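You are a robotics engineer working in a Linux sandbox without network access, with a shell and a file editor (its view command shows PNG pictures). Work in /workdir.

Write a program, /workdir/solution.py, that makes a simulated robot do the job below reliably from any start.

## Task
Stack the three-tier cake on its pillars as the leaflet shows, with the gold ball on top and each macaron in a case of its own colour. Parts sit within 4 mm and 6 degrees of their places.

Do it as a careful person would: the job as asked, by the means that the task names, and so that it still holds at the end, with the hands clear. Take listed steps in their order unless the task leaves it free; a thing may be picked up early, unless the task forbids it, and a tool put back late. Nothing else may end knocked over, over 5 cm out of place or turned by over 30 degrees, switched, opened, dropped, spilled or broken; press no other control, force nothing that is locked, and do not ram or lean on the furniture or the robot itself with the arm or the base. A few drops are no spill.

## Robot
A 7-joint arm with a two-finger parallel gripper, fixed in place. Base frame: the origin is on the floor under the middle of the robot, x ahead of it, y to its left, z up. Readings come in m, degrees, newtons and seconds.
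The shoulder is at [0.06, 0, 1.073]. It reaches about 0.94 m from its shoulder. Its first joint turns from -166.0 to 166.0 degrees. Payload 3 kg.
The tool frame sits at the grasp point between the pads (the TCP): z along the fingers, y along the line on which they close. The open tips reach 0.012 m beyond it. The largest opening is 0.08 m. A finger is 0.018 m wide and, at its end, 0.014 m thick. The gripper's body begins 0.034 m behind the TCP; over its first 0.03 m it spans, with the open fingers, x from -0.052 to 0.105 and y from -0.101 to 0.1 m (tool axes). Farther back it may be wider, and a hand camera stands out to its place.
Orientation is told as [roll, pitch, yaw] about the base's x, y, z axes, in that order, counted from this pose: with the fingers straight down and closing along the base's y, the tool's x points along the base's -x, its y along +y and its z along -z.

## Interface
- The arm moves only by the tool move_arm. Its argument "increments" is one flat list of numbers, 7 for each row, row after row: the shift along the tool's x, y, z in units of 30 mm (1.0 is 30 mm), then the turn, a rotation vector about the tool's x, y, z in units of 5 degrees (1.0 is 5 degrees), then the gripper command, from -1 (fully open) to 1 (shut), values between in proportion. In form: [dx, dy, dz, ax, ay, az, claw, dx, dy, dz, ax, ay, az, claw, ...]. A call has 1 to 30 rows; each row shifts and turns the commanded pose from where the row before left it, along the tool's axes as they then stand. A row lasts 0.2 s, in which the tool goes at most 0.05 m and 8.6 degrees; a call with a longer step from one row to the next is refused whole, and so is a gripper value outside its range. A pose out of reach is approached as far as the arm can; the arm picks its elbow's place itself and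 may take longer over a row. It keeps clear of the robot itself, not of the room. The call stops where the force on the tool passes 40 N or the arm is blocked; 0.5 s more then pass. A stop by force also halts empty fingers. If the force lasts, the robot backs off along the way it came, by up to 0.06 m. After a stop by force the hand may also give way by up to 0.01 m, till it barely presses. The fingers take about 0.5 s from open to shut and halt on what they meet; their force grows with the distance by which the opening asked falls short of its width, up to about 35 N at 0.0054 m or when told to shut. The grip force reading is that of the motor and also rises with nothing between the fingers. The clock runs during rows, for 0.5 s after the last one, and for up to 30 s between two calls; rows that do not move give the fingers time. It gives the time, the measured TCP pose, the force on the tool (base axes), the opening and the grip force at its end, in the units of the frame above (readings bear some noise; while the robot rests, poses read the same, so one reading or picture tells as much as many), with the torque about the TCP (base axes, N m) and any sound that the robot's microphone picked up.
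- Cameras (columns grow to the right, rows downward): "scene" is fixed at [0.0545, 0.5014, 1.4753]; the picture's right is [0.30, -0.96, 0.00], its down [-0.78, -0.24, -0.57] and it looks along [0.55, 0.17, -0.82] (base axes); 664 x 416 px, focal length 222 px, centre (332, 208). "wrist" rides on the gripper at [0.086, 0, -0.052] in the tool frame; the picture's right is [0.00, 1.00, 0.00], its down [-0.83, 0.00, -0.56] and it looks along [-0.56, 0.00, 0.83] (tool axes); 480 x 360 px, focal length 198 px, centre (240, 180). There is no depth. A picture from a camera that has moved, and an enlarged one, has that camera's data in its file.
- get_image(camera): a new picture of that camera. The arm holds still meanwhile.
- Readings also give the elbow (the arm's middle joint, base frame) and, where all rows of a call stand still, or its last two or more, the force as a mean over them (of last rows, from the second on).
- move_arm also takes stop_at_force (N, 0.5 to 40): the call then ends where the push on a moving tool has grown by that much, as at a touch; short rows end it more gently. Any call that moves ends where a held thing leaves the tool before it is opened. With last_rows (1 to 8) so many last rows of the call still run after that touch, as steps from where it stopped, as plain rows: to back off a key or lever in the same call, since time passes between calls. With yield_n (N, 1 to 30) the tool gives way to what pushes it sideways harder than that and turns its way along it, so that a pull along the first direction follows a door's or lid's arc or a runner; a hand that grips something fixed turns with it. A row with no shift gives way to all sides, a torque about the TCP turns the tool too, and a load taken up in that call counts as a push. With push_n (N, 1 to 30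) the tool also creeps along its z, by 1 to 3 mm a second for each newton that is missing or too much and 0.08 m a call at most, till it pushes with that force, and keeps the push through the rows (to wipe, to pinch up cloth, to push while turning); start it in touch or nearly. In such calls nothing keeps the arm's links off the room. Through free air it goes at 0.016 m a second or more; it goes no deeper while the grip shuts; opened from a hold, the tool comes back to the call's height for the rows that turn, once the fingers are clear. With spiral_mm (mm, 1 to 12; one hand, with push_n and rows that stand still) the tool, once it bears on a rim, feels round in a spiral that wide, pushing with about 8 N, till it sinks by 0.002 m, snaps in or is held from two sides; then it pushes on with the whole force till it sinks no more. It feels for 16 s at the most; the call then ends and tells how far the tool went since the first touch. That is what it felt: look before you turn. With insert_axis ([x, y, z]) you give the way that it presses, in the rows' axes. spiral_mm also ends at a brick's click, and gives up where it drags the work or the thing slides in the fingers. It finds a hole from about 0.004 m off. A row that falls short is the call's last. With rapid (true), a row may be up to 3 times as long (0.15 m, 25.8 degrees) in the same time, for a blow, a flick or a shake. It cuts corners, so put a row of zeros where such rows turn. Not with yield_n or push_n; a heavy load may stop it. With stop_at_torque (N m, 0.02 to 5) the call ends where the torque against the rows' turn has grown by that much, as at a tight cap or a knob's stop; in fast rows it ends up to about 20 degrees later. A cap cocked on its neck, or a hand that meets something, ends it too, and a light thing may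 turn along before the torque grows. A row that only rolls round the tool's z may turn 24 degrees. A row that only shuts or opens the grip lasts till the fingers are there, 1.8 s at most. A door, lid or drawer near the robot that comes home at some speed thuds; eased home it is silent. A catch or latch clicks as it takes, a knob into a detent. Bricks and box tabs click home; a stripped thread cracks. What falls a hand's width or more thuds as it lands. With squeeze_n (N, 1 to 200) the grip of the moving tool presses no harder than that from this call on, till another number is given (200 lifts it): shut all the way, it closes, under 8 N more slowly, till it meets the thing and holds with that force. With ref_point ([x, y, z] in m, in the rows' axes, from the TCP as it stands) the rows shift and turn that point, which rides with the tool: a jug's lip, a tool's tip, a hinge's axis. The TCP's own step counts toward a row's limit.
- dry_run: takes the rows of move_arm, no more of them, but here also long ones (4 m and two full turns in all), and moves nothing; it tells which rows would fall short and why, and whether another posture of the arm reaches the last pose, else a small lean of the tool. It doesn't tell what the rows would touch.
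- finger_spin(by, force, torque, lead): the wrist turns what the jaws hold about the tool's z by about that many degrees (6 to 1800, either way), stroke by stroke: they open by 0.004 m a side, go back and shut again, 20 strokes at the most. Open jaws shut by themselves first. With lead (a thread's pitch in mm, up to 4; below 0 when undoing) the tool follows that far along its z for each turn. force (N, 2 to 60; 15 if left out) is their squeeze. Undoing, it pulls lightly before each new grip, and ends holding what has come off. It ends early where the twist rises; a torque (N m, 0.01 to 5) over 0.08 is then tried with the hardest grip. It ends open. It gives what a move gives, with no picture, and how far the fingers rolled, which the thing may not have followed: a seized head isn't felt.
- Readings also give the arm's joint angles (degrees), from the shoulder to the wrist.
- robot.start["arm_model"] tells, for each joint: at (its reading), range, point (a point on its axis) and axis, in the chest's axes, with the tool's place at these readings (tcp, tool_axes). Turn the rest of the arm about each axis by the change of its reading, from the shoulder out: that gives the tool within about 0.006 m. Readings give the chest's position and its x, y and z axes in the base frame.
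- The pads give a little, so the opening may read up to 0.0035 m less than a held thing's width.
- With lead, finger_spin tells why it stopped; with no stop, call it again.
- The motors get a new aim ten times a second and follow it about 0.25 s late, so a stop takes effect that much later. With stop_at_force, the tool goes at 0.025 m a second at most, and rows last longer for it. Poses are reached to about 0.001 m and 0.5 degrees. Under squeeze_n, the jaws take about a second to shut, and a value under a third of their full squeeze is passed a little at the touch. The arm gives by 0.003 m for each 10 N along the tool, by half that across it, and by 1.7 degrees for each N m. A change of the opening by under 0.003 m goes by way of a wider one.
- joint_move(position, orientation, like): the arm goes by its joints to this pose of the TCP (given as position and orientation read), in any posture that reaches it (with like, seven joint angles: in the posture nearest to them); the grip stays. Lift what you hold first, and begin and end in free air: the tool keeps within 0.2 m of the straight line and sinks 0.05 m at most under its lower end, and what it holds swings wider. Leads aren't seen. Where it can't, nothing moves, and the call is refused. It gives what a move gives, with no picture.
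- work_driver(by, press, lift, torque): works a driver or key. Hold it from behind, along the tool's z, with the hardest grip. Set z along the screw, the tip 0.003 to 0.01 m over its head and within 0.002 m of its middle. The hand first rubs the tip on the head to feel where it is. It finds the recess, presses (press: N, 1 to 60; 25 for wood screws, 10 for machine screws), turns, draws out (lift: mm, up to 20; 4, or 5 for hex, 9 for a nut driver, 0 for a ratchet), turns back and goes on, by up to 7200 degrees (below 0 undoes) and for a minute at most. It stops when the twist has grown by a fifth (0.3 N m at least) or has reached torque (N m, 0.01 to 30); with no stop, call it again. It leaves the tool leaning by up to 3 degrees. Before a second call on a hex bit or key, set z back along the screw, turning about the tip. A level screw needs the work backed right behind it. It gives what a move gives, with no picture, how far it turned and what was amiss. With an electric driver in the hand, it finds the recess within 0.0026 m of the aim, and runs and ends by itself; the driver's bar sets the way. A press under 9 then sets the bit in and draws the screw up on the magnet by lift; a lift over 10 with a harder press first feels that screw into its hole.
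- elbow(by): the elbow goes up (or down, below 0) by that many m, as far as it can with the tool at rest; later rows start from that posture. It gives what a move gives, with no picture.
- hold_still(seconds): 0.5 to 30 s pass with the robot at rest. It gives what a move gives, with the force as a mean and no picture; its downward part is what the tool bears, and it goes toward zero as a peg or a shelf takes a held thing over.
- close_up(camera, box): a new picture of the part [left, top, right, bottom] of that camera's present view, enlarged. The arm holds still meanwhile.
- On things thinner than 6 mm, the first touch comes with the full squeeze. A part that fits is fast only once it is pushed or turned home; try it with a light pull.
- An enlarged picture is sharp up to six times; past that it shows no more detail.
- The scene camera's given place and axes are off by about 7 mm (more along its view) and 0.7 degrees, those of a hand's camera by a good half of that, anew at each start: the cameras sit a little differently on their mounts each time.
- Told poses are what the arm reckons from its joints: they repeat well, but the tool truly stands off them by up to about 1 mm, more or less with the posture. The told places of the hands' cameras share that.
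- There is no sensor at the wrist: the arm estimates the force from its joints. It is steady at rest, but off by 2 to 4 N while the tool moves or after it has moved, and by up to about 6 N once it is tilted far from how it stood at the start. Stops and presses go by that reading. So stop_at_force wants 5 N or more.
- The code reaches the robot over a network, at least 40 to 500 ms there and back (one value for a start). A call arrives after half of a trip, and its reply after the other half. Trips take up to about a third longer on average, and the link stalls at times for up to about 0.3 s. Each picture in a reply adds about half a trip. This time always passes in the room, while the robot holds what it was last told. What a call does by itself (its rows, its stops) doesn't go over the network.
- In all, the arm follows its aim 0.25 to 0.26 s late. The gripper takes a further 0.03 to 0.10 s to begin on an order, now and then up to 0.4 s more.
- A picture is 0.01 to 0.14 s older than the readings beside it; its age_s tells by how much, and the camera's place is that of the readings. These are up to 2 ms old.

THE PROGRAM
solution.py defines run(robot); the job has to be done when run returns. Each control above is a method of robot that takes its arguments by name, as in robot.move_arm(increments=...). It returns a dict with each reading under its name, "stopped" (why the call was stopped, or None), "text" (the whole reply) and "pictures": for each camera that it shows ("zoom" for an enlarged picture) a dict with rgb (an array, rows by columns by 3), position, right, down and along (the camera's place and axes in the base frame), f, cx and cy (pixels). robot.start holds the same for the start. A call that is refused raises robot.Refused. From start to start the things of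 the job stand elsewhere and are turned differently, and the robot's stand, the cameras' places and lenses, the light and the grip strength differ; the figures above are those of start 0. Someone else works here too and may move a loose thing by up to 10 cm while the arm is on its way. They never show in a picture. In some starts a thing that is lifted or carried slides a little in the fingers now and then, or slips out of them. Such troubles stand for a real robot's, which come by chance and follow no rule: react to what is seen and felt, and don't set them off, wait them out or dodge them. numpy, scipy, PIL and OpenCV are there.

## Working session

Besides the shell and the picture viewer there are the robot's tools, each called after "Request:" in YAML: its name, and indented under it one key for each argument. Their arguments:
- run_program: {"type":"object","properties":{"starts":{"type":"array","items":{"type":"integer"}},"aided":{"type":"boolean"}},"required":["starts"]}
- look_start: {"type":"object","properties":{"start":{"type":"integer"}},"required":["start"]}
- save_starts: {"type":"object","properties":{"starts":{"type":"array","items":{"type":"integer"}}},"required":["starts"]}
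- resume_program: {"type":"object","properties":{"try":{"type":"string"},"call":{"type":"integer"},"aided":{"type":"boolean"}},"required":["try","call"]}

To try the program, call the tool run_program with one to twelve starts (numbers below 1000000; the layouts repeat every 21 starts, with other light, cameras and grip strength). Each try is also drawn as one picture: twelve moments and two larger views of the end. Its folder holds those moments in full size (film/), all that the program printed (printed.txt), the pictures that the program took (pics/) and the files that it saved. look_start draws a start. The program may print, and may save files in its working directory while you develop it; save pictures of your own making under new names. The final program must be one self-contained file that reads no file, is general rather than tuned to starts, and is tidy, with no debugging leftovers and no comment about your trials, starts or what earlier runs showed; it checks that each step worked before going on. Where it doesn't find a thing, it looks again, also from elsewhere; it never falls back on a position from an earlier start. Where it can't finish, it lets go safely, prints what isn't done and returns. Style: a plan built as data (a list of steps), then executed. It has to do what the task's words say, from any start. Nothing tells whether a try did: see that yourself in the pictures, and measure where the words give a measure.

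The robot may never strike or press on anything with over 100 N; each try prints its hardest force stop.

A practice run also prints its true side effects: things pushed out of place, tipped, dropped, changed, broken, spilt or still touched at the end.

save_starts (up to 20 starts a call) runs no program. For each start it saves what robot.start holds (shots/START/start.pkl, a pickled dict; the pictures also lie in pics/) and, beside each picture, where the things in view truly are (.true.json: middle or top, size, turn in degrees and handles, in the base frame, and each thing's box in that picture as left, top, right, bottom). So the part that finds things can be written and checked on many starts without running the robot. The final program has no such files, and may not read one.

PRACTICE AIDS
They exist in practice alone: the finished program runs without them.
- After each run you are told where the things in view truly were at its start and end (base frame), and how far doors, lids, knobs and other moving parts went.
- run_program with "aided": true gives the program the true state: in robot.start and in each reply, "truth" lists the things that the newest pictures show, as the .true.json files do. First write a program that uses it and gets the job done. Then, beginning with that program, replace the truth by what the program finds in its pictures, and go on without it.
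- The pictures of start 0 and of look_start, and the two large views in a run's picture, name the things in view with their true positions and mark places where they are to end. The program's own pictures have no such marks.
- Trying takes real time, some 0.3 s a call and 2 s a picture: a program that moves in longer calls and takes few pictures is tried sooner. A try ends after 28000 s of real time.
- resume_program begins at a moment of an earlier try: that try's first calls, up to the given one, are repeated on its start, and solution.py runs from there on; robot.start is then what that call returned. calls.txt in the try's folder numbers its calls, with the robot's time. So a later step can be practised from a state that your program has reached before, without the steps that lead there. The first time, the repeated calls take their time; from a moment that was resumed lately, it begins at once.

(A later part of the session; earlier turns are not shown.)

```bash
cd /workdir; for s in 0 5; do echo "=== $s"; awk '/== middle tier onto/{f=1} /== short pillar 1/{f=0} /== top tier/{f=1} f' runs/022_start$s/log.txt | cut -c1-200 | head -62; done
```

```text
=== 0
[396 p101] == middle tier onto the long pillars 0
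[400 p103] remeasure middle tier True [0.89, 0.89] err [-0.3  0.5 -0.1] tilt 0.0/0 dyaw -0.2 (0.1)
[400 p103] choose_grips 0  (0.0)
[400 p103] slides_to_edge 0 from [-346.4  269.8   -0.5] yaw 51 to None (0.0)
[400 p103] slides_to_edge 40 from [-346.4  269.8   -0.5] yaw 51 to [-331.4   46.5    0. ] yaw 51 grip -95 (2.2)
[404 p105] remeasure top tier True [0.96, 0.96] err [ 0.2  0.9 -0.4] tilt 0.4/0 dyaw 1.0 (0.1)
[408 p106] remeasure top tier True [0.93, 0.87] err [ 0.4  0.9 -0.2] tilt 0.3/0 dyaw 1.0 (0.3)
[413 p107] reach_for 0.84 (0.4)
[415 p107] grasp [ 62.  510.7 771. ] r 0.51 q [ 94.  97.  13. -35.] lean 27 real q [81.6, 29.6, 12.5, 129.6, 102.5, 8.2, -43.7] open 4.7 (0.4)
[417 p108] measure_held [0.39, 0.87] open 4.7 g6.5 in hand [ 0.  55.2 21.9] axis [-0.5 15.3] err [-0.7  1.6 -0.8] tilt 11.8/11 dyaw 1.0 (0.2)
[419 p109] measure_held [0.89, 0.9] open 4.3 g6.0 in hand [ 0.4 54.8 21.8] axis [-2.  15.3] err [ 0.3  0.5 -0.8] tilt 11.8/12 dyaw 1.4 (0.2)
[424 p109] let_go [0.087, 0.472, 0.77] t0 (0.0)
[424 p109] slide top tier to [-187.    55.2   -0.9] off [-4.1  4.2  7.2] 0.4 (0.9)
[428 p111] remeasure middle tier True [0.88, 0.89] err [ 0.1  0.7 -0.1] tilt 0.1/0 dyaw -0.3 (0.2)
[428 p111] choose_grips 0  (0.0)
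[428 p111] slides_to_edge 0 from [-346.2  270.2   -0.6] yaw 51 to None (0.0)
[428 p111] slides_to_edge 40 from [-346.2  270.2   -0.6] yaw 51 to [-331.2   46.5    0. ] yaw 51 grip -96 (3.0)
[432 p113] remeasure yellow macaron False [0.74, 0.81] err [-144.6  289.2  -11.9] tilt 4.4/0 (0.1)
[438 p115] examine yellow macaron True 0.86 at [-359.5  210.7   17.1] err [-135.3  295.    -6.5] tilt 16.5/0 (2.1)
[438 p115] choose_grips 0  (0.4)
[438 p115] travel TROUBLE NoWay there is no clear way to the next pose
[438 p115] reach_for TROUBLE NoWay there is no clear way to the next pose
[438 p115] grasp TROUBLE NoWay there is no clear way to the next pose
[438 p115] TROUBLE NoWay there is no clear way to the next pose 
[441 p115] == middle tier onto the long pillars 1
[445 p117] remeasure middle tier True [0.88, 0.88] err [-0.1  0.4 -0.3] tilt 0.1/0 dyaw -0.2 (0.3)
[445 p117] choose_grips 0  (0.0)
[445 p117] slides_to_edge 24 from [-346.2  269.9   -0.7] yaw 51 to [-391.2   46.5    0. ] yaw 28 grip -95 (1.2)
[449 p118] remeasure middle tier True [0.88, 0.87] err [-0.1  0.4  0.2] tilt 0.2/0 dyaw -0.1 (0.4)
[454 p119] reach_for 0.94 (0.5)
[456 p119] grasp [ 63.5 683.4 772.2] r 0.68 q [ 90. -37.  26.  -7.] lean 20 real q [97.7, 45.5, -7.9, 101.8, -26.4, 23.1, -13.4] open 7.4 (0.5)
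[458 p120] measure_held [0.91, 0.69] open 7.4 g13.9 in hand [ -0.5 -78.5  26. ] axis [ -0.2 -18.6] err [ 0.6  1.2 -0.7] tilt 1.2/1 dyaw 0.5 (0.2)
[460 p121] measure_held [0.89, 0.9] open 7.0 g13.4 in hand [ -0.4 -78.4  25.2] axis [ -0.3 -18.3] err [ 0.1  1.1 -0.4] tilt 1.2/1 dyaw 0.5 (0.4)
[465 p121] let_go [-0.062, 0.609, 0.774] t0 (0.0)
[465 p121] slide middle tier to [-391.2   46.5    0. ] off [ 0.7 -0.1  0.1] 0.2 (1.1)
[469 p123] remeasure middle tier True [0.88, 0.88] err [ 0.3  0.4 -0.2] tilt 0.2/0 dyaw -0.1 (0.2)
[469 p123] choose_grips 2 [-117.9  558.9  762.9] r 0.59 q [ 128.  -93.   89. -109.] lean 90 (0.0)
[474 p124] remeasure middle tier True [0.87, 0.92] err [ 0.3  0.4 -0.2] tilt 0.2/0 dyaw -0.2 (0.3)
[479 p125] reach_for 0.89 (0.4)
[481 p125] grasp [-118.3  558.8  763. ] r 0.59 q [ 128.  -93.   89. -109.] lean 90 real q [125.9, 55.7, 2.5, 105.6, -94.8, 90.7, -108.9] open 13.7 (0.5)
[484 p126] measure_held [0.94, 0.95] open 13.7 g35.3 in hand [ 1.3 10.8 76.3] axis [ 0.  89.6] err [-0.6  1.1  0.6] tilt 0.2/0 dyaw -0.0 (0.4)
[490 p127] measure_held [0.94, 0.94] open 13.7 g34.8 in hand [ 0.5 10.4 76.5] axis [ 0.  89.5] err [0.2 0.9 0.1] tilt 0.3/0 dyaw -0.3 (0.3)
[491 p128] track 0.66 moved [-0.   0.1 -0.3] -0.3 (0.2)
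[494 p128] lower True off [ 0.2 -0.8 -0.1] hand [345.1 364.2 868.8] r 0.46 q [ 26. 101.  89. -81.] lean 91 (0.0)
[499 p128] let_go [0.326, 0.438, 0.88] t0 (0.0)
[503 p130] inspect 0.81 off seat [-0.5 -0.4 -0.4] err [-0.5  0.1  0. ] tilt 0.3/0 dyaw -0.2 (0.6)
[636 p162] == top tier onto the short pillars 0
[640 p164] remeasure top tier True [0.97, 0.97] err [-0.1  0.7 -0.4] tilt 0.4/0 dyaw 1.0 (0.2)
[647 p166] find_feet [0.91, 0.84] err [-0.1  0.7 -0.4] tilt 0.4/0 dyaw 0.3 (1.7)
[647 p166] choose_grips 0  (0.0)
[647 p166] slides_to_edge 40 from [-188.4   54.7   -0.8] yaw -1 to [-218.4   27.     0. ] yaw -1 grip -125 (3.5)
[651 p167] remeasure top tier True [0.92, 0.82] err [-0.   0.6 -0.4] tilt 0.2/0 dyaw 0.3 (0.3)
[656 p168] reach_for 0.9 (0.5)
[658 p168] grasp [ 28.1 461.9 769.8] r 0.46 q [ 98. -59.  32.  52.] lean 27 real q [86.9, 25.5, 10.4, 136.0, -64.8, 35.2, 55.1] open 4.3 (0.5)
[660 p169] measure_held [0.42, 0.48] open 4.3 g9.4 in hand [ -5.6 -53.3  34.5] axis [ -6.9 -24. ] err [  5.6   7.  -16. ] tilt 7.6/14 dyaw -0.2 (0.3)
[662 p170] measure_held [0.51, 0.64] open 4.3 g8.0 in hand [ -4.5 -53.4  34.8] axis [ -8.1 -20.2] err [  6.4   5.8 -16.3] tilt 10.6/14 dyaw 4.1 (0.4)
[667 p170] let_go [0.046, 0.468, 0.77] t0 (0.0)
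[667 p170] slide top tier to [-218.4   27.     0. ] off [ 6.3 -5.  -6.2] 3.9 (1.3)
[671 p172] remeasure top tier True [0.98, 0.97] err [-0.6  0.4 -0.8] tilt 0.3/0 dyaw -1.0 (0.2)
[679 p174] find_feet [0.77, 0.77] err [-0.6  0.4 -0.8] tilt 0.3/0 dyaw -0.5 (1.5)
[679 p174] choose_grips 6 [ -2.8 439.9 762.5] r 0.44 q [126. -84.  90. -95.] lean 90 (0.0)
[680 p174]    dry: would fall short: row 11, 12, 13, 14 (row 11: the arm would meet the robot's body; short by 0.008 m and 6.0 degrees; no clear posture reaches the last pose from here; it does with t
=== 5
[435 p115] == middle tier onto the long pillars 0
[439 p117] remeasure middle tier True [0.85, 0.85] err [0.1 0.6 0.4] tilt 0.4/0 dyaw 0.6 (0.2)
[439 p117] choose_grips 0  (0.0)
[439 p117] slides_to_edge 0 from [-326.3  266.8   -0.5] yaw 7 to None (0.0)
[439 p117] slides_to_edge 40 from [-326.3  266.8   -0.5] yaw 7 to [-371.3   46.5    0. ] yaw 14 grip -117 (3.5)
[443 p119] remeasure top tier True [0.96, 0.96] err [ 0.9  0.2 -0. ] tilt 0.7/0 dyaw 33.0 (0.2)
[448 p120] remeasure top tier True [0.9, 0.84] err [1.1 0.2 0.1] tilt 0.7/0 dyaw 33.0 (0.2)
[453 p121] reach_for 0.83 (0.4)
[455 p121] grasp [ 40.6 537.8 770.4] r 0.54 q [ 96.  92.  11. -28.] lean 27 real q [93.9, 31.5, 3.0, 125.8, 99.6, 10.1, -35.5] open 6.1 (0.4)
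[457 p122] measure_held [0.43, 0.56] open 6.1 g14.4 in hand [-5.1 49.5 31.1] axis [-7.  29.3] err [  3.8   4.2 -15. ] tilt 6.8/14 dyaw 32.8 (0.3)
[459 p123] measure_held [0.56, 0.49] open 6.1 g14.3 in hand [-5.  49.2 30.9] axis [-7.4 29.2] err [  3.3   3.9 -14.9] tilt 7.1/14 dyaw 32.9 (0.3)
[464 p123] slide top tier to [-192.4   58.2   -0.9] off [-1.9 -3.6 -3.7] -0.1 (1.0)
[468 p125] remeasure middle tier True [0.88, 0.88] err [0.2 0.5 0.7] tilt 0.1/0 dyaw 0.7 (0.3)
[468 p125] choose_grips 0  (0.0)
[468 p125] slides_to_edge 12 from [-326.   266.7   -0.2] yaw 7 to [-371.    46.5    0. ] yaw 14 grip -117 (1.0)
[472 p126] remeasure middle tier True [0.85, 0.85] err [0.1 0.5 1.2] tilt 0.1/0 dyaw 0.7 (0.4)
[477 p127] reach_for 0.83 (0.5)
[479 p127] grasp [ 59.8 694.8 772.1] r 0.69 q [ 93. -31.  38.   9.] lean 19 real q [108.2, 50.2, -17.7, 94.0, -9.9, 33.9, -2.9] open 7.2 (0.5)
[481 p128] measure_held [0.8, 0.87] open 5.4 g14.5 in hand [ -1.3 -78.2  24.3] axis [  1.7 -17.8] err [-0.3  1.1  1.4] tilt 2.3/2 dyaw -1.1 (0.2)
[483 p129] measure_held [0.89, 0.89] open 5.5 g15.3 in hand [ -1.2 -78.   25.2] axis [  1.5 -18.2] err [-0.2  0.9  0.8] tilt 2.0/1 dyaw -1.0 (0.2)
[488 p129] let_go [-0.045, 0.596, 0.774] t0 (0.0)
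[488 p129] slide middle tier to [-371.    46.5    0. ] off [1.2 1.1 1. ] -0.2 (0.9)
[493 p131] remeasure middle tier True [0.91, 0.91] err [0.  0.3 0.4] tilt 0.2/0 dyaw 0.1 (0.2)
[493 p131] choose_grips 2 [-110.3  558.4  763.5] r 0.58 q [ 128.  -82.   93. -113.] lean 90 (0.0)
[498 p132] remeasure middle tier True [0.8, 0.82] err [0.  0.3 0.4] tilt 0.2/0 dyaw 0.0 (0.3)
[503 p133] reach_for 0.83 (0.4)
[505 p133] grasp [-110.5  557.6  763.2] r 0.58 q [ 128.  -82.   93. -113.] lean 90 real q [118.7, 59.8, 10.7, 97.8, -89.7, 100.2, -112.6] open 13.8 (0.5)
[508 p134] measure_held [0.94, 0.94] open 13.9 g28.9 in hand [ 0.5 10.9 76.2] axis [ 0.3 89.5] err [ 0.2 -0.   1. ] tilt 0.7/0 dyaw 0.1 (0.4)
[514 p135] measure_held [0.97, 0.97] open 13.9 g28.9 in hand [ 0.6 11.1 76. ] axis [ 0.3 89.5] err [ 0.8 -0.3  1.3] tilt 0.4/0 dyaw 0.5 (0.3)
[515 p136] track 0.63 moved [ 1.2 -0.5 -0.1] -0.4 (0.2)
[518 p136] lower True off [0.  0.3 0.1] hand [347.1 365.6 868.9] r 0.46 q [ 26. 101.  89. -80.] lean 91 (0.0)
[523 p136] let_go [0.326, 0.438, 0.88] t0 (0.0)
[528 p138] inspect 0.74 off seat [-0.2 -1.5 -0.2] err [1.5 0.8 0.7] tilt 0.7/0 dyaw -0.3 (0.6)
[660 p170] == top tier onto the short pillars 0
[665 p172] remeasure top tier True [0.99, 0.98] err [0.8 0.8 0.2] tilt 0.5/0 dyaw -9.0 (0.2)
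[672 p174] find_feet [0.91, 0.82] err [0.8 0.8 0.2] tilt 0.5/0 dyaw 1.2 (1.3)
[672 p174] choose_grips 6 [-11.9 443.7 762.7] r 0.45 q [127. -93.  90. -92.] lean 90 (0.0)
[673 p174]    dry: would fall short: row 12, 13, 14, 15 (row 12: the arm would meet the robot's body; short by 0.018 m and 12.0 degrees; no clear posture reaches the last pose from here; it does with 
[674 p174]    dry: would fall short: row 15, 16, 17, 18 (row 15: the arm would meet the robot's body; short by 0.01 m and 10.0 degrees; no clear posture reaches the last pose from here; it does with t
[675 p174]    dry: would fall short: row 18, 19, 20, 21, 22, 23, 24 (row 18: the arm would meet the robot's body; short by 0.004 m and 7.0 degrees; no clear posture reaches the last pose from here; it
[676 p174]    dry: would fall short: row 12, 13, 14 (row 12: the arm would meet the robot's body; short by 0.016 m and 11.0 degrees; no clear posture reaches the last pose from here; it does with the 
[677 p174]    dry: would fall short: row 15, 16, 17 (row 15: the arm would meet the robot's body; short by 0.008 m and 8.0 degrees; no clear posture reaches the last pose from here; it does with the t
[678 p174]    dry: would fall short: row 17, 18, 19, 20, 21, 22 (row 17: the arm would meet the robot's body; short by 0.003 m and 5.0 degrees; no clear posture reaches the last pose from here; it doe
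[679 p174]    dry: would fall short: row 12, 13, 14, 15, 16, 17 (row 12: the arm would meet the robot's body; short by 0.004 m and 3.0 degrees; no clear posture reaches the last pose from here; it doe
[680 p174]    dry: would fall short: row 16, 17, 18, 19 (row 16: the arm would meet the robot's body; short by 0.01 m and 13.0 degrees; no clear posture reaches the last pose from here; it does with t
[681 p174]    dry: would fall short: row 19, 20, 21, 22, 23, 24 (row 19: the arm would meet the robot's body; short by 0.002 m and 5.0 degrees; no clear posture reaches the last pose from here; it doe
[682 p174]    dry: would fall short: row 12, 13, 14, 15 (row 12: the arm would meet the robot's body; short by 0.015 m and 12.0 degrees; no clear posture reaches the last pose from here; it does with 
[683 p174]    dry: would fall short: row 16, 17 (row 16: the arm would meet the robot's body; short by 0.011 m and 13.0 degrees; no clear posture reaches the last pose from here; it does with the tool
[684 p174]    dry: would fall short: row 18, 19, 20, 21, 22 (row 18: the arm would meet the robot's body; short by 0.002 m and 4.0 degrees; no clear posture reaches the last pose from here; it does wi
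[685 p174]    dry: would fall short: row 12, 13, 14, 15, 16, 17 (row 12: the arm would meet the robot's body; short by 0.013 m and 10.0 degrees; another posture of the arm reaches the last pose)
[686 p174]    dry: would fall short: row 14, 15, 16, 17, 18, 19 (row 14: the arm would meet the robot's body; short by 0.002 m and 3.0 degrees; another posture of the arm reaches the last pose)
[687 p174]    dry: would fall short: row 18, 19, 20, 21, 22, 23, 24 (row 18: the arm would meet the robot's body; short by 0.002 m and 9.0 degrees; another posture of the arm reaches the last pose)
[688 p174]    dry: would fall short: row 11, 12, 13, 14, 15 (row 11: the arm would meet the robot's body; short by 0.013 m and 10.0 degrees; another posture of the arm reaches the last pose)
[689 p174]    dry: would fall short: row 14, 15, 16, 17 (row 14: the arm would meet the robot's body; short by 0.002 m and 3.0 degrees; another posture of the arm reaches the last pose)
[690 p174]    dry: would fall short: row 17, 18, 19, 20, 21, 22 (row 17: the arm would meet the robot's body; short by 0.002 m and 9.0 degrees; another posture of the arm reaches the last pose)
[691 p174]    dry: would fall short: row 12, 13, 14, 15, 16, 17, 18, 19, 20, 21 (row 12: joint 2, 5 at its end (1 is at the shoulder); short by 0.004 m and 5.0 degrees; no clear posture reaches the la
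[692 p174]    dry: would fall short: row 15, 16, 17, 18, 19, 20, 21, 22, 23 (row 15: joint 2, 5 at its end (1 is at the shoulder); short by 0.005 m and 8.0 degrees; no clear posture reaches the last p
[693 p174]    dry: would fall short: row 19, 20, 21, 22, 23, 24, 25, 26, 27, 28 (row 19: joint 2, 5 at its end (1 is at the shoulder); short by 0.003 m and 7.0 degrees; no clear posture reaches the la
[694 p174]    dry: would fall short: row 11, 12, 13, 14, 15, 16, 17, 18, 19 (row 11: joint 2, 5 at its end (1 is at the shoulder); short by 0.003 m and 3.0 degrees; no clear posture reaches the last p
[695 p174]    dry: would fall short: row 14, 15, 16, 17, 18, 19, 20, 21 (row 14: joint 2, 5 at its end (1 is at the shoulder); short by 0.003 m and 6.0 degrees; no clear posture reaches the last pose 
[696 p174]    dry: would fall short: row 18, 19, 20, 21, 22, 23, 24, 25, 26 (row 18: joint 2, 5 at its end (1 is at the shoulder); short by 0.002 m and 4.0 degrees; no clear posture reaches the last p
[697 p174]    dry: would fall short: row 11, 12, 13, 14, 15, 16, 17, 18 (row 11: joint 2, 5 at its end (1 is at the shoulder); short by 0.006 m and 6.0 degrees; another posture of the arm reaches the 
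```

```bash
cd /workdir; for s in 0 5; do grep "dry:" runs/022_start$s/log.txt | sed 's/.*(row [0-9]*: //; s/;.*//' | sort | uniq -c; done; sed -n '/^class Postures/,/^class Arm/p' src/30_motion.py; for s in 1 23 3 4 27 8 9; do echo "=== $s"; grep -v "dry:" runs/022_start$s/log.txt | awk '/== middle tier onto/{f=1} /== short pillar 1/{f=0} /== top tier/{f=1} /== gold/{f=0} f' | grep -E "grasp|measure_held|slide |TROUBLE" | grep -v "travel TR" | cut -c1-170 | sed 's/ (.\..)$//' | head -24; done
```

```text
     86 joint 2, 5 at its end (1 is at the shoulder)
    193 the arm would meet the robot's body
     72 joint 2, 5 at its end (1 is at the shoulder)
    144 the arm would meet the robot's body
class Postures:
    """The arm's joint angles and links for tool poses, to rank them before the robot is asked.

    The elbow is straight over the line from shoulder to wrist, or swivelled round it; the angles hold for the former.
    """
    UPPER_ARM, FOREARM, WRIST_OFFSET, HAND, LINK_RADIUS = 0.3266, 0.3928, 0.088, 0.21, 0.06
    SHOULDER_BEND, WRIST_BEND = 14.6, 12.1
    FOREARM_BALLS = ((0.37, 0.0), (0.3, 0.0), (0.22, 0.0), (0.15, 0.05), (0.075, 0.06), (0.0, 0.075), (0.0, 0.0))
    LOW, HIGH = np.array([[-158, -93, -158, 39, -158, -27, -205], [158, 93, 158, 168, 158, 173, 115]])

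    def __init__(self, poses, swivel=0.0):
        R = np.array([pose.R for pose in poses])
        fingers = R[:, :, 2]
        wrist = flange = np.array([pose.p for pose in poses]) - self.HAND * fingers - SHOULDER
        for _ in range(4):
            reach, out = np.clip(np.linalg.norm(wrist, axis=1), 0.1, 0.719), unit(wrist)
            at_shoulder, at_wrist = (np.degrees(np.arccos((reach ** 2 + a ** 2 - b ** 2) / (2 * reach * a)))
                                     for a, b in itertools.permutations((self.UPPER_ARM, self.FOREARM)))
            side = spun(unit(np.cross(Z, out)), out, swivel)
            along = spun(out, side, at_wrist + self.WRIST_BEND)
            hinge = unit(np.cross(along, fingers))
            hinge[np.sum(hinge * side, axis=1) < -0.85] *= -1
            wrist = flange - self.WRIST_OFFSET * np.cross(fingers, hinge)
        lift = np.degrees(np.arccos(out[:, 2])) - at_shoulder - self.SHOULDER_BEND
        self.angles = np.column_stack([
            bearing(out), lift, 0 * lift, at_shoulder + at_wrist + self.SHOULDER_BEND + self.WRIST_BEND, angles_round(along, side, hinge),
            angles_round(hinge, along, fingers), wrap(angles_round(fingers, hinge, R[:, :, 1]) + 45.0) - 45.0])
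        self.links = SHOULDER + np.stack([wrist - back * along + aside * hinge for back, aside in self.FOREARM_BALLS] + [flange], axis=1)

    @property
    def bent(self):
        """Whether the elbow stays clear of full stretch, where it could flip over, as well as at the first pose."""
        return self.angles[:, 3].min() >= min(self.LOW[3], self.angles[0, 3])

    @property
    def strain(self):
        """Grows as a posture nears a joint's limit, full stretch or the wrist's singular line; infinite past a limit."""
        q = self.angles
        room = np.minimum(q - self.LOW, self.HIGH - q)
        return (np.square(np.maximum(1 - room / 25, 0)).sum(axis=1) + 4 * np.square(np.maximum(1 - np.abs(q[:, 5]) / 25, 0))
                + np.square(q[:, 4] / 110) + np.where(room.min(axis=1) < 0, np.inf, 0.0))


def winding(pose):
    """The hand's yaw, counted on past a half turn as the wrist's range has it."""
    q = Postures([pose]).angles[0]
    by_joints = q[0] - q[4] - q[6]
    return by_joints + wrap(bearing(-swing(pose.axis, -Z) @ pose.R[:, 0]) - by_joints)


def line(start, goal, step=0.02):
    """Poses on a straight way on which the wrist doesn't wind past its limits and a load stays level."""
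    yaw = winding(goal) - winding(start)
    unwound = Pose(goal.p, turn(Z, -yaw) @ goal.R)
    distance, angle = start.gap(unwound)
    count = max(1, int(np.ceil(max(distance / step, max(angle, abs(yaw)) / 10))))
    poses = [start.toward(unwound, k / count) for k in range(1, count + 1)]
    return [pose.turned(turn(Z, yaw * k / count), pose.p) for k, pose in enumerate(poses, 1)]


# --------------------------------------------------------------------------------------------- arm

class Arm:
=== 1
[410 p106] grasp [184.3 643.8 771.7] r 0.66 q [ 77. -40.  11. -32.] lean 20 real q [87.3, 42.0, -9.1, 112.9, -15.7, 7.9, -50.3] open 6.4
[412 p107] measure_held [0.75, 0.81] open 5.5 g11.7 in hand [  0.8 -77.9  27.7] axis [ -0.7 -18.2] err [ 0.4  1.2 -2.1] tilt 1.8/1 dyaw -3.0
[414 p108] measure_held [0.83, 0.78] open 5.5 g12.4 in hand [  0.9 -77.6  27.7] axis [ -0.7 -18.5] err [ 0.9  1.1 -2.1] tilt 1.3/1 dyaw -2.5
[419 p108] slide middle tier to [-178.9   46.5    0. ] off [-0.2 -0.6 -2. ] -0.4
[435 p112] grasp [ 57.4 459.1 762.9] r 0.46 q [117. -95.  90.  88.] lean 90 real q [113.4, 46.8, 3.2, 131.0, -97.4, 92.3, 87.6] open 13.9
[438 p113] measure_held [0.86, 0.78] open 13.9 g20.9 in hand [  1.7 -11.1  75.5] axis [  0.1 -89.7] err [-0.6  0.2  0.3] tilt 0.6/1 dyaw -0.2
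[441 p114] measure_held [0.88, 0.88] open 13.9 g21.0 in hand [  1.6 -11.4  75.2] axis [  0.2 -89.8] err [-0.2  0.3  0.4] tilt 0.5/0 dyaw 0.2
[622 p159] grasp [-10.3 635.3 770.8] r 0.64 q [ 97. -62.  23.  17.] lean 27 real q [98.9, 40.4, -2.7, 110.3, -59.4, 22.1, 15.5] open 4.9
[624 p160] measure_held [0.41, 0.91] open 4.6 g7.0 in hand [ -0.2 -54.8  21.1] axis [ -0.5 -15.9] err [-0.   1.4  0.6] tilt 11.0/11 dyaw 2.1
[626 p161] measure_held [0.94, 0.93] open 4.6 g7.8 in hand [  0.1 -54.7  21.2] axis [ -0.6 -15.5] err [-0.7  1.  -0. ] tilt 11.2/11 dyaw 2.1
[631 p161] slide top tier to [-339.5   27.     0. ] off [4.9 4.2 5.7] 0.2
[659 p169] grasp [-52.3 570.7 762.6] r 0.58 q [ 122.  -90.   90. -109.] lean 90 real q [126.9, 56.3, -5.3, 104.6, -87.1, 86.5, -109.0] open 13.9
[662 p170] measure_held [0.94, 0.94] open 13.9 g20.6 in hand [-1.1  7.9 56.7] axis [-0.3 89.1] err [-0.1  0.7  0.5] tilt 1.2/1 dyaw 0.3
[666 p171] measure_held [0.94, 0.94] open 13.9 g21.1 in hand [-1.8  7.2 55. ] axis [-0.6 89.4] err [-0.3  1.   0.3] tilt 1.2/0 dyaw 0.1
=== 23
[407 p104] grasp [-50.4 549.  769.7] r 0.56 q [100. -80.  19.  30.] lean 27 real q [123.1, 35.1, -24.0, 126.1, -63.6, 7.4, 21.2] open 5.1
[409 p105] measure_held [0.47, 0.64] open 5.1 g7.0 in hand [ -3.  -52.4  21.4] axis [  2.5 -19.9] err [-3.8  3.1 -3.1] tilt 7.3/12 dyaw 23.6
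[411 p106] measure_held [0.6, 0.9] open 5.1 g7.1 in hand [  2.2 -55.2  19.2] axis [ -1.6 -14.7] err [1.1 1.  0.4] tilt 12.3/12 dyaw 22.9
[416 p106] slide top tier to [-178.3   41.9   -0.9] off [10.   2.7  9.6] -1.1
[447 p118] reach_for TROUBLE NoWay there is no clear way to the next pose
[447 p118] grasp TROUBLE NoWay there is no clear way to the next pose
[447 p118] TROUBLE NoWay there is no clear way to the next pose 
[486 p130] locate TROUBLE Lost no yellow macaron is in sight
[486 p130] TROUBLE Lost no yellow macaron is in sight 
[506 p134] grasp [ 21.3 709.2 771.7] r 0.71 q [  95.  -32.   36. -178.] lean 20 real q [83.7, 51.5, 14.0, 89.1, -46.4, 40.8, -171.4] open 7.0
[508 p135] measure_held [0.92, 0.69] open 5.7 g14.7 in hand [ 0.1 78.1 27.1] axis [ 0.6 19.6] err [ 1.7  1.2 -0.3] tilt 0.7/0 dyaw -0.5
[510 p136] measure_held [0.91, 0.94] open 5.7 g14.5 in hand [-0.  77.8 27. ] axis [ 0.8 19.7] err [ 1.1  1.1 -0.5] tilt 0.8/0 dyaw 0.6
[515 p136] slide middle tier to [-337.9   46.5    0. ] off [ 0.3 -1.5 -0.8] 0.4
[531 p140] grasp [-172.7  623.1  763.8] r 0.67 q [ 130.  -78.   99. -128.] lean 90 real q [129.8, 73.6, -0.9, 68.1, -78.0, 98.5, -127.8] open 13.8
[534 p141] measure_held [0.91, 0.91] open 13.8 g30.7 in hand [ 1.2 10.6 76. ] axis [-0.1 89.5] err [0.8 0.8 0.6] tilt 0.4/0 dyaw -0.7
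[540 p142] measure_held [0.87, 0.86] open 13.8 g30.5 in hand [ 0.8 10.5 76.9] axis [ 0.  89.3] err [ 0.4  0.9 -0. ] tilt 0.1/0 dyaw -0.4
[709 p183] grasp [-49.9 529.4 770.3] r 0.54 q [107. -46.  39.  46.] lean 27 real q [118.6, 33.4, -12.2, 122.3, -37.1, 34.6, 40.1] open 5.4
[711 p184] measure_held [0.48, 0.87] open 5.1 g5.7 in hand [ -1.2 -54.6  22. ] axis [  2.8 -17.3] err [ 1.4  0.8 -0.9] tilt 10.1/10 dyaw 2.2
[713 p185] measure_held [0.86, 0.87] open 5.4 g5.7 in hand [ -1.6 -54.5  22.4] axis [  3.  -17.5] err [ 1.4  0.7 -0. ] tilt 10.2/10 dyaw 2.3
[718 p185] slide top tier to [-205.   27.    0.] off [5.2 2.7 5.1] 0.5
[747 p193] grasp [-71.2 515.3 762.7] r 0.53 q [ 128.  -87.   91. -105.] lean 90 real q [126.4, 52.6, 0.9, 112.9, -88.0, 91.2, -104.7] open 13.8
[750 p194] measure_held [0.82, 0.79] open 13.8 g30.3 in hand [-0.1  8.  57.2] axis [-0.2 89.1] err [1.1 0.6 0.4] tilt 0.9/1 dyaw -1.0
[753 p195] measure_held [0.84, 0.81] open 13.8 g30.2 in hand [-0.   8.4 56.6] axis [-0.2 88.9] err [ 1.4 -0.7  0.9] tilt 0.4/1 dyaw -0.2
=== 3
[439 p111] grasp [316.4 489.7 770.9] r 0.55 q [ 61. -10.  -8.  96.] lean 20 real q [63.2, 33.3, 6.2, 132.0, 42.7, -6.7, 50.1] open 7.7
[441 p112] measure_held [0.92, 0.91] open 7.7 g11.3 in hand [ 0.7 78.8 27.2] axis [ 0.5 19.9] err [ 0.2  0.3 -1.1] tilt 0.6/0 dyaw 0.2
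[443 p113] measure_held [0.84, 0.86] open 5.3 g15.6 in hand [-0.1 78.9 27.4] axis [-0.5 17.2] err [ 0.2  1.8 -4.4] tilt 2.6/3 dyaw 0.2
[448 p113] slide middle tier to [-175.3   46.5    0. ] off [ 0.1  2.5 -0.7] -0.0
[1281 p113] locate TROUBLE Lost no middle tier is in sight
[1281 p113] TROUBLE Lost no middle tier is in sight 
[1810 p113] locate TROUBLE Lost no middle tier is in sight
[1810 p113] TROUBLE Lost no middle tier is in sight 
[2347 p113] locate TROUBLE Lost no middle tier is in sight
[2347 p113] TROUBLE Lost no middle tier is in sight 
=== 4
[410 p106] grasp [136.2 536.5 771.7] r 0.54 q [ 84.  87.  17. -33.] lean 27 real q [69.2, 31.9, 15.7, 127.1, 81.9, 10.1, -32.3] open 8.5
[412 p107] measure_held [0.4, 0.86] open 7.4 g5.4 in hand [-1.2 53.9 21.7] axis [ 1.5 18.9] err [2.  0.1 0.2] tilt 8.6/8 dyaw -35.9
[414 p108] measure_held [0.9, 0.89] open 7.4 g5.4 in hand [-1.3 53.7 22. ] axis [ 1.3 19.3] err [ 1.5  0.3 -0.3] tilt 8.1/7 dyaw -35.9
[419 p108] slide top tier to [-180.6   44.9   -1.2] off [-1.3  4.3  6.5] 0.1
[434 p112] grasp [170.8 679.  773.1] r 0.69 q [ 83. -33.  36.   9.] lean 20 real q [86.8, 47.3, -4.2, 95.5, -28.3, 35.0, 6.8] open 5.6
[436 p113] measure_held [0.83, 0.81] open 5.6 g15.0 in hand [  1.4 -78.7  27.1] axis [ -0.1 -18.9] err [ 1.4  0.4 -0.9] tilt 1.0/1 dyaw -0.9
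[438 p114] measure_held [0.86, 0.87] open 5.6 g14.2 in hand [  1.5 -78.8  26.7] axis [ -0.1 -18.6] err [ 1.8  0.1 -0.7] tilt 1.3/2 dyaw -0.1
[443 p114] slide middle tier to [-416.7   46.5    0. ] off [ 0.7  0.2 -0.4] -0.2
[459 p118] grasp [-27.6 548.  763.1] r 0.55 q [ 121.  -88.   90. -107.] lean 90 real q [110.9, 54.8, 10.6, 109.2, -95.0, 97.3, -107.0] open 14.1
[462 p119] measure_held [0.94, 0.93] open 14.1 g33.9 in hand [-0.2 11.8 75.7] axis [-0.1 89.6] err [0.3 0.1 0.8] tilt 0.2/0 dyaw -0.2
[468 p120] measure_held [0.93, 0.93] open 14.1 g34.4 in hand [-1.6 11.5 75.1] axis [ 0.1 89.9] err [0.8 0.4 0.1] tilt 0.4/0 dyaw -0.2
[641 p161] grasp [140.3 416.7 771.2] r 0.42 q [ 82. -71.  28.  56.] lean 27 real q [113.6, 41.8, -16.7, 118.6, 146.4, -28.5, -141.4] open 4.8
[643 p162] measure_held [0.51, 0.92] open 4.8 g9.2 in hand [  0.9 -55.7  20.6] axis [  0.  -15.8] err [1.7 0.2 0.6] tilt 10.7/11 dyaw -1.6
[645 p163] measure_held [0.91, 0.9] open 4.8 g9.8 in hand [  1.2 -55.9  20.5] axis [  0.1 -15.9] err [1.9 0.9 0.3] tilt 10.5/10 dyaw -1.4
[650 p163] slide top tier to [-214.   27.    0.] off [5.2 1.9 7. ] 0.0
[1862 p163] locate TROUBLE Lost no top tier is in sight
[1862 p163] TROUBLE Lost no top tier is in sight 
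[3063 p163] locate TROUBLE Lost no top tier is in sight
[3063 p163] TROUBLE Lost no top tier is in sight 
[4259 p163] locate TROUBLE Lost no top tier is in sight
[4259 p163] TROUBLE Lost no top tier is in sight 
=== 27
[420 p110] reach_for TROUBLE Trouble it is no longer where it was
[420 p110] grasp TROUBLE Trouble it is no longer where it was
[420 p110] slide TROUBLE Trouble it is no longer where it was
[420 p110] TROUBLE Trouble it is no longer where it was 
[434 p115] slide TROUBLE Trouble there is no room to slide the top tier
[434 p115] TROUBLE Trouble there is no room to slide the top tier 
[445 p119] slide TROUBLE Trouble there is no room to slide the top tier
[445 p119] TROUBLE Trouble there is no room to slide the top tier 
[465 p125] reach_for TROUBLE Trouble the fingers met something on the way
[465 p125] grasp TROUBLE Trouble the fingers met something on the way
[465 p125] slide TROUBLE Trouble the fingers met something on the way
[465 p125] TROUBLE Trouble the fingers met something on the way 
[476 p129] slide TROUBLE Trouble there is no room to slide the top tier
[476 p129] TROUBLE Trouble there is no room to slide the top tier 
[496 p135] reach_for TROUBLE Trouble the fingers met something on the way
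[496 p135] grasp TROUBLE Trouble the fingers met something on the way
[496 p135] slide TROUBLE Trouble the fingers met something on the way
[496 p135] TROUBLE Trouble the fingers met something on the way 
[507 p139] slide TROUBLE Trouble there is no room to slide the top tier
[507 p139] TROUBLE Trouble there is no room to slide the top tier 
[529 p145] grasp [ 45.9 567.3 770.5] r 0.57 q [ 95. -51.  35.  39.] lean 27 real q [100.4, 34.6, -5.5, 119.3, -47.1, 32.6, 36.5] open 5.4
[531 p146] measure_held [0.44, 0.48] open 5.4 g7.8 in hand [ -6.3 -55.9  34.4] axis [ -4.7 -23.6] err [  6.9   5.8 -13.7] tilt 5.4/12 dyaw -17.5
[533 p147] measure_held [0.5, 0.54] open 5.1 g7.7 in hand [ -6.3 -57.3  34.3] axis [ -6.  -17.8] err [  9.2   6.1 -14.2] tilt 10.3/14 dyaw -15.4
[538 p147] slide top tier to [-461.7   48.8   -1. ] off [ 6.9 -1.9 -3.4] 1.6
=== 8
[407 p104] grasp [ 17.8 534.5 771.6] r 0.54 q [ 91. -91.  15.  33.] lean 27 real q [91.6, 30.5, -0.4, 127.3, -93.4, 15.1, 35.7] open 8.6
[409 p105] measure_held [0.4, 0.63] open 6.1 g16.5 in hand [ -1.9 -54.5  30.3] axis [ -8.  -18.2] err [  1.4   6.4 -12.7] tilt 11.6/14 dyaw 11.3
[411 p106] measure_held [0.66, 0.62] open 6.1 g16.4 in hand [ -1.8 -55.2  30.3] axis [ -8.1 -17.8] err [  1.2   6.1 -12.9] tilt 12.2/14 dyaw 11.3
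[416 p106] slide top tier to [-187.3   45.8   -0.6] off [ 7.7  2.6 -1.3] 0.3
[431 p110] grasp [ 72.3 695.5 771.8] r 0.70 q [ 90. -35.  30.  -2.] lean 20 real q [91.4, 47.3, -1.2, 96.6, -33.6, 29.7, -3.0] open 7.0
[433 p111] measure_held [0.89, 0.9] open 5.6 g11.7 in hand [ -0.5 -78.1  25.1] axis [  0.5 -18.6] err [0.2 0.4 0.3] tilt 1.5/1 dyaw 0.7
[435 p112] measure_held [0.87, 0.87] open 5.5 g12.9 in hand [ -0.5 -78.1  24.4] axis [  0.8 -17.8] err [ 0.5 -0.5  0.8] tilt 2.1/2 dyaw 0.2
[440 p112] slide middle tier to [-367.4   46.5    0. ] off [ 0.6 -0.1  1.1] -0.1
[456 p116] grasp [-110.7  557.   762.9] r 0.58 q [ 128.  -81.   94. -114.] lean 90 real q [120.5, 59.9, 8.8, 96.7, -86.9, 99.2, -113.3] open 13.8
[459 p117] measure_held [0.91, 0.91] open 13.8 g32.2 in hand [ 0.  11.3 76.8] axis [ 0.  89.8] err [ 0.3 -0.2  0. ] tilt 0.7/1 dyaw 0.1
[465 p118] measure_held [0.89, 0.89] open 13.8 g32.4 in hand [-0.7 11.5 75.4] axis [ 0.2 89.8] err [0.8 0.2 0. ] tilt 0.4/0 dyaw 0.0
[724 p190] locate TROUBLE Lost no top tier is in sight
[724 p190] TROUBLE Lost no top tier is in sight 
[801 p214] locate TROUBLE Lost no top tier is in sight
[801 p214] TROUBLE Lost no top tier is in sight 
[878 p238] locate TROUBLE Lost no top tier is in sight
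[878 p238] TROUBLE Lost no top tier is in sight 
=== 9
[418 p111] grasp [ -5.3 604.  770.1] r 0.61 q [102. -33.  51.  47.] lean 27 real q [113.4, 43.2, -12.9, 103.3, -21.7, 47.6, 40.8] open 4.5
[420 p112] measure_held [0.36, 0.59] open 4.5 g7.6 in hand [ -6.7 -53.6  36.3] axis [ -6.1 -21.1] err [  8.3   6.7 -16.4] tilt 8.2/13 dyaw -1.4
[422 p113] measure_held [0.6, 0.67] open 4.5 g7.5 in hand [ -1.5 -55.   34.6] axis [-10.6 -18.5] err [  7.8   1.1 -14.3] tilt 13.1/13 dyaw -4.9
[427 p113] slide top tier to [-428.4   51.4   -0.8] off [  3.9 -13.4  -5.1] -3.9
[442 p117] grasp [106.3 725.9 773.7] r 0.73 q [ 88. -31.  30. -14.] lean 20 real q [92.2, 51.1, -5.4, 90.4, -23.8, 28.2, -18.3] open 5.7
[444 p118] measure_held [0.95, 0.95] open 5.7 g13.5 in hand [  0.1 -78.   26.9] axis [  0.4 -19.4] err [-0.6  1.4  0.6] tilt 0.6/0 dyaw 0.0
[446 p119] measure_held [0.83, 0.92] open 5.4 g13.3 in hand [ -0.1 -78.1  25.2] axis [  0.5 -18.2] err [-0.8  1.5  0.6] tilt 1.6/1 dyaw 1.3
[451 p119] slide middle tier to [-275.5   46.5    0. ] off [1.  0.4 0.3] 0.6
[466 p123] grasp [-33.2 550.6 763. ] r 0.56 q [122. -92.  89.  74.] lean 90 real q [127.6, 53.8, -6.6, 110.7, -88.3, 84.9, 74.3] open 13.8
[469 p124] measure_held [0.97, 0.83] open 13.8 g31.3 in hand [  1.6 -11.2  75. ] axis [  0. -90.] err [-0.6  0.7  0.7] tilt 0.5/0 dyaw 0.1
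[472 p125] measure_held [0.92, 0.92] open 13.8 g32.3 in hand [  1.3 -11.1  74.8] axis [  0.  -89.8] err [-0.7  1.   0.4] tilt 0.2/0 dyaw 0.2
[644 p166] grasp [-113.1  643.9  771.7] r 0.67 q [105. -58.  23.  11.] lean 27 real q [106.9, 43.2, -2.1, 105.3, -55.6, 21.9, 9.2] open 4.8
[646 p167] measure_held [0.39, 0.89] open 4.8 g8.4 in hand [  0.2 -55.1  20. ] axis [ -1.9 -16.1] err [-0.1  1.5  1.2] tilt 10.2/10 dyaw 2.3
[648 p168] measure_held [0.88, 0.9] open 4.8 g9.4 in hand [  0.1 -54.9  20.1] axis [ -1.9 -16.2] err [-0.3  0.6  0.6] tilt 10.1/10 dyaw 2.5
[653 p168] slide top tier to [-395.8   27.     0. ] off [4.2 2.4 7.7] -0.4
[670 p173] reach_for TROUBLE Trouble it is no longer where it was
[670 p173] grasp TROUBLE Trouble it is no longer where it was
[670 p173] TROUBLE Trouble it is no longer where it was 
[700 p180] grasp [-46.6 608.6 771. ] r 0.62 q [102. -57.  29.  26.] lean 27 real q [104.1, 38.6, -2.6, 112.7, -55.5, 27.7, 24.8] open 7.8
[702 p181] measure_held [0.46, 0.92] open 4.8 g8.6 in hand [  1.2 -54.7  19. ] axis [ -0.9 -15.9] err [-0.8  0.5  0.5] tilt 11.2/11 dyaw 1.7
[704 p182] measure_held [0.92, 0.92] open 4.8 g9.0 in hand [  1.  -54.4  19.8] axis [ -1.  -16.1] err [-1.   0.9  0.3] tilt 10.9/11 dyaw 1.1
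[709 p182] slide top tier to [-332.8   27.     0. ] off [4.4 3.4 6.4] 0.1
[738 p190] grasp [-74.9 594.8 762.9] r 0.61 q [ 123.  -84.   93. -116.] lean 90 real q [129.7, 61.8, -8.1, 92.9, -78.1, 87.8, -117.0] open 13.8
[741 p191] measure_held [0.9, 0.92] open 13.8 g32.2 in hand [-0.4  7.1 56.4] axis [-0.6 89.1] err [-1.4  1.3 -0.4] tilt 0.6/1 dyaw -0.3
```

```bash
cd /workdir; grep -v "dry:" runs/022_start8/log.txt | awk '/== middle tier onto/{f=1} /== short pillar 1/{f=0} /== top tier/{f=1} f' | cut -c1-170 | head -50
```

```text
[386 p98] == middle tier onto the long pillars 0
[390 p100] remeasure middle tier True [0.91, 0.91] err [ 0.6 -0.4  0.2] tilt 0.2/0 dyaw 0.4 (0.3)
[390 p100] choose_grips 0  (0.0)
[390 p100] slides_to_edge 0 from [-337.6  283.5   -0.5] yaw -2 to None (0.0)
[390 p100] slides_to_edge 40 from [-337.6  283.5   -0.5] yaw -2 to [-367.6   46.5    0. ] yaw -39 grip -80 (1.8)
[395 p102] remeasure top tier True [0.95, 0.94] err [0.4 0.  0.1] tilt 0.6/0 dyaw 13.0 (0.2)
[400 p103] remeasure top tier True [0.87, 0.77] err [0.4 0.  0. ] tilt 0.4/0 dyaw 13.0 (0.2)
[405 p104] reach_for 0.79 (0.3)
[407 p104] grasp [ 17.8 534.5 771.6] r 0.54 q [ 91. -91.  15.  33.] lean 27 real q [91.6, 30.5, -0.4, 127.3, -93.4, 15.1, 35.7] open 8.6 (0.3)
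[409 p105] measure_held [0.4, 0.63] open 6.1 g16.5 in hand [ -1.9 -54.5  30.3] axis [ -8.  -18.2] err [  1.4   6.4 -12.7] tilt 11.6/14 dyaw 11.3 (0.2)
[411 p106] measure_held [0.66, 0.62] open 6.1 g16.4 in hand [ -1.8 -55.2  30.3] axis [ -8.1 -17.8] err [  1.2   6.1 -12.9] tilt 12.2/14 dyaw 11.3 (0.3)
[416 p106] let_go [0.088, 0.459, 0.793] t30 (0.0)
[416 p106] slide top tier to [-187.3   45.8   -0.6] off [ 7.7  2.6 -1.3] 0.3 (0.9)
[418 p106]     ['heard: thud']
[420 p108] remeasure middle tier True [0.91, 0.91] err [ 0.8 -0.3  0.4] tilt 0.4/0 dyaw 0.3 (0.3)
[420 p108] choose_grips 0  (0.0)
[420 p108] slides_to_edge 12 from [-337.4  283.3   -0.3] yaw 88 to [-367.4   46.5    0. ] yaw 103 grip -103 (1.0)
[424 p109] remeasure middle tier True [0.85, 0.84] err [ 0.6 -0.3  0.6] tilt 0.2/0 dyaw 0.3 (0.5)
[429 p110] reach_for 0.88 (0.7)
[431 p110] grasp [ 72.3 695.5 771.8] r 0.70 q [ 90. -35.  30.  -2.] lean 20 real q [91.4, 47.3, -1.2, 96.6, -33.6, 29.7, -3.0] open 7.0 (0.7)
[433 p111] measure_held [0.89, 0.9] open 5.6 g11.7 in hand [ -0.5 -78.1  25.1] axis [  0.5 -18.6] err [0.2 0.4 0.3] tilt 1.5/1 dyaw 0.7 (0.2)
[435 p112] measure_held [0.87, 0.87] open 5.5 g12.9 in hand [ -0.5 -78.1  24.4] axis [  0.8 -17.8] err [ 0.5 -0.5  0.8] tilt 2.1/2 dyaw 0.2 (0.3)
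[440 p112] let_go [-0.044, 0.594, 0.774] t0 (0.0)
[440 p112] slide middle tier to [-367.4   46.5    0. ] off [ 0.6 -0.1  1.1] -0.1 (1.1)
[444 p114] remeasure middle tier True [0.89, 0.89] err [ 0.2 -0.1  0.3] tilt 0.4/0 dyaw 0.4 (0.3)
[444 p114] choose_grips 2 [-110.2  557.9  763.5] r 0.58 q [ 128.  -81.   94. -114.] lean 90 (0.0)
[449 p115] remeasure middle tier True [0.85, 0.82] err [ 0.2 -0.1  0. ] tilt 0.5/0 dyaw 0.4 (0.3)
[454 p116] reach_for 0.8 (0.5)
[456 p116] grasp [-110.7  557.   762.9] r 0.58 q [ 128.  -81.   94. -114.] lean 90 real q [120.5, 59.9, 8.8, 96.7, -86.9, 99.2, -113.3] open 13.8 (0.5)
[459 p117] measure_held [0.91, 0.91] open 13.8 g32.2 in hand [ 0.  11.3 76.8] axis [ 0.  89.8] err [ 0.3 -0.2  0. ] tilt 0.7/1 dyaw 0.1 (0.3)
[465 p118] measure_held [0.89, 0.89] open 13.8 g32.4 in hand [-0.7 11.5 75.4] axis [ 0.2 89.8] err [0.8 0.2 0. ] tilt 0.4/0 dyaw 0.0 (0.4)
[466 p119] track 0.56 moved [ 0.2 -0.6 -0.5] -0.1 (0.2)
[469 p119]    stopped: stopped in row 13: the force on the tool changed by as much as was asked; the commanded pose now lies on the r [-3.4, 1.3, -1.9]
[469 p119] lower True off [ 0.4 -0.   0.6] hand [345.5 365.1 869.1] r 0.46 q [ 26. 100.  88. -80.] lean 90 (0.0)
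[474 p119] let_go [0.325, 0.438, 0.88] t0 (0.0)
[479 p121] inspect 0.71 off seat [-0.1 -0.  -0.4] err [0.9 0.4 0.3] tilt 0.6/0 dyaw 0.1 (0.4)
[647 p165] == top tier onto the short pillars 0
[660 p169] strays top tier near [-195.6   45.7    0. ] [] truth [(array([-253.3,   50.3, -710.7]), 0)]
[669 p172] strays top tier near [-295.2  150.     0. ] [] truth [(array([-253.3,   50.3, -710.7]), 0)]
[679 p175] strays top tier near [  4.8 150.    0. ] [] truth [(array([-253.3,   50.3, -710.7]), 0)]
[688 p178] strays top tier near [-295.2  420.     0. ] [] truth [(array([-253.3,   50.3, -710.7]), 0)]
[697 p181] strays top tier near [  4.8 420.    0. ] [] truth [(array([-253.3,   50.3, -710.7]), 0)]
[706 p184] strays top tier near [304.8 150.    0. ] [] truth [(array([-253.3,   50.3, -710.7]), 0)]
[715 p187] strays top tier near [304.8 420.    0. ] [] truth [(array([-253.3,   50.3, -710.7]), 0)]
[724 p190] strays top tier near [604.8 150.    0. ] [] truth [(array([-253.3,   50.3, -710.7]), 0)]
[724 p190] locate TROUBLE Lost no top tier is in sight
[724 p190] TROUBLE Lost no top tier is in sight 
[728 p190] == top tier onto the short pillars 1
[737 p193] strays top tier near [685.5  92.2   0. ] [] truth [(array([-253.3,   50.3, -710.7]), 0)]
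[746 p196] strays top tier near [604.8 150.    0. ] [] truth [(array([-253.3,   50.3, -710.7]), 0)]
```

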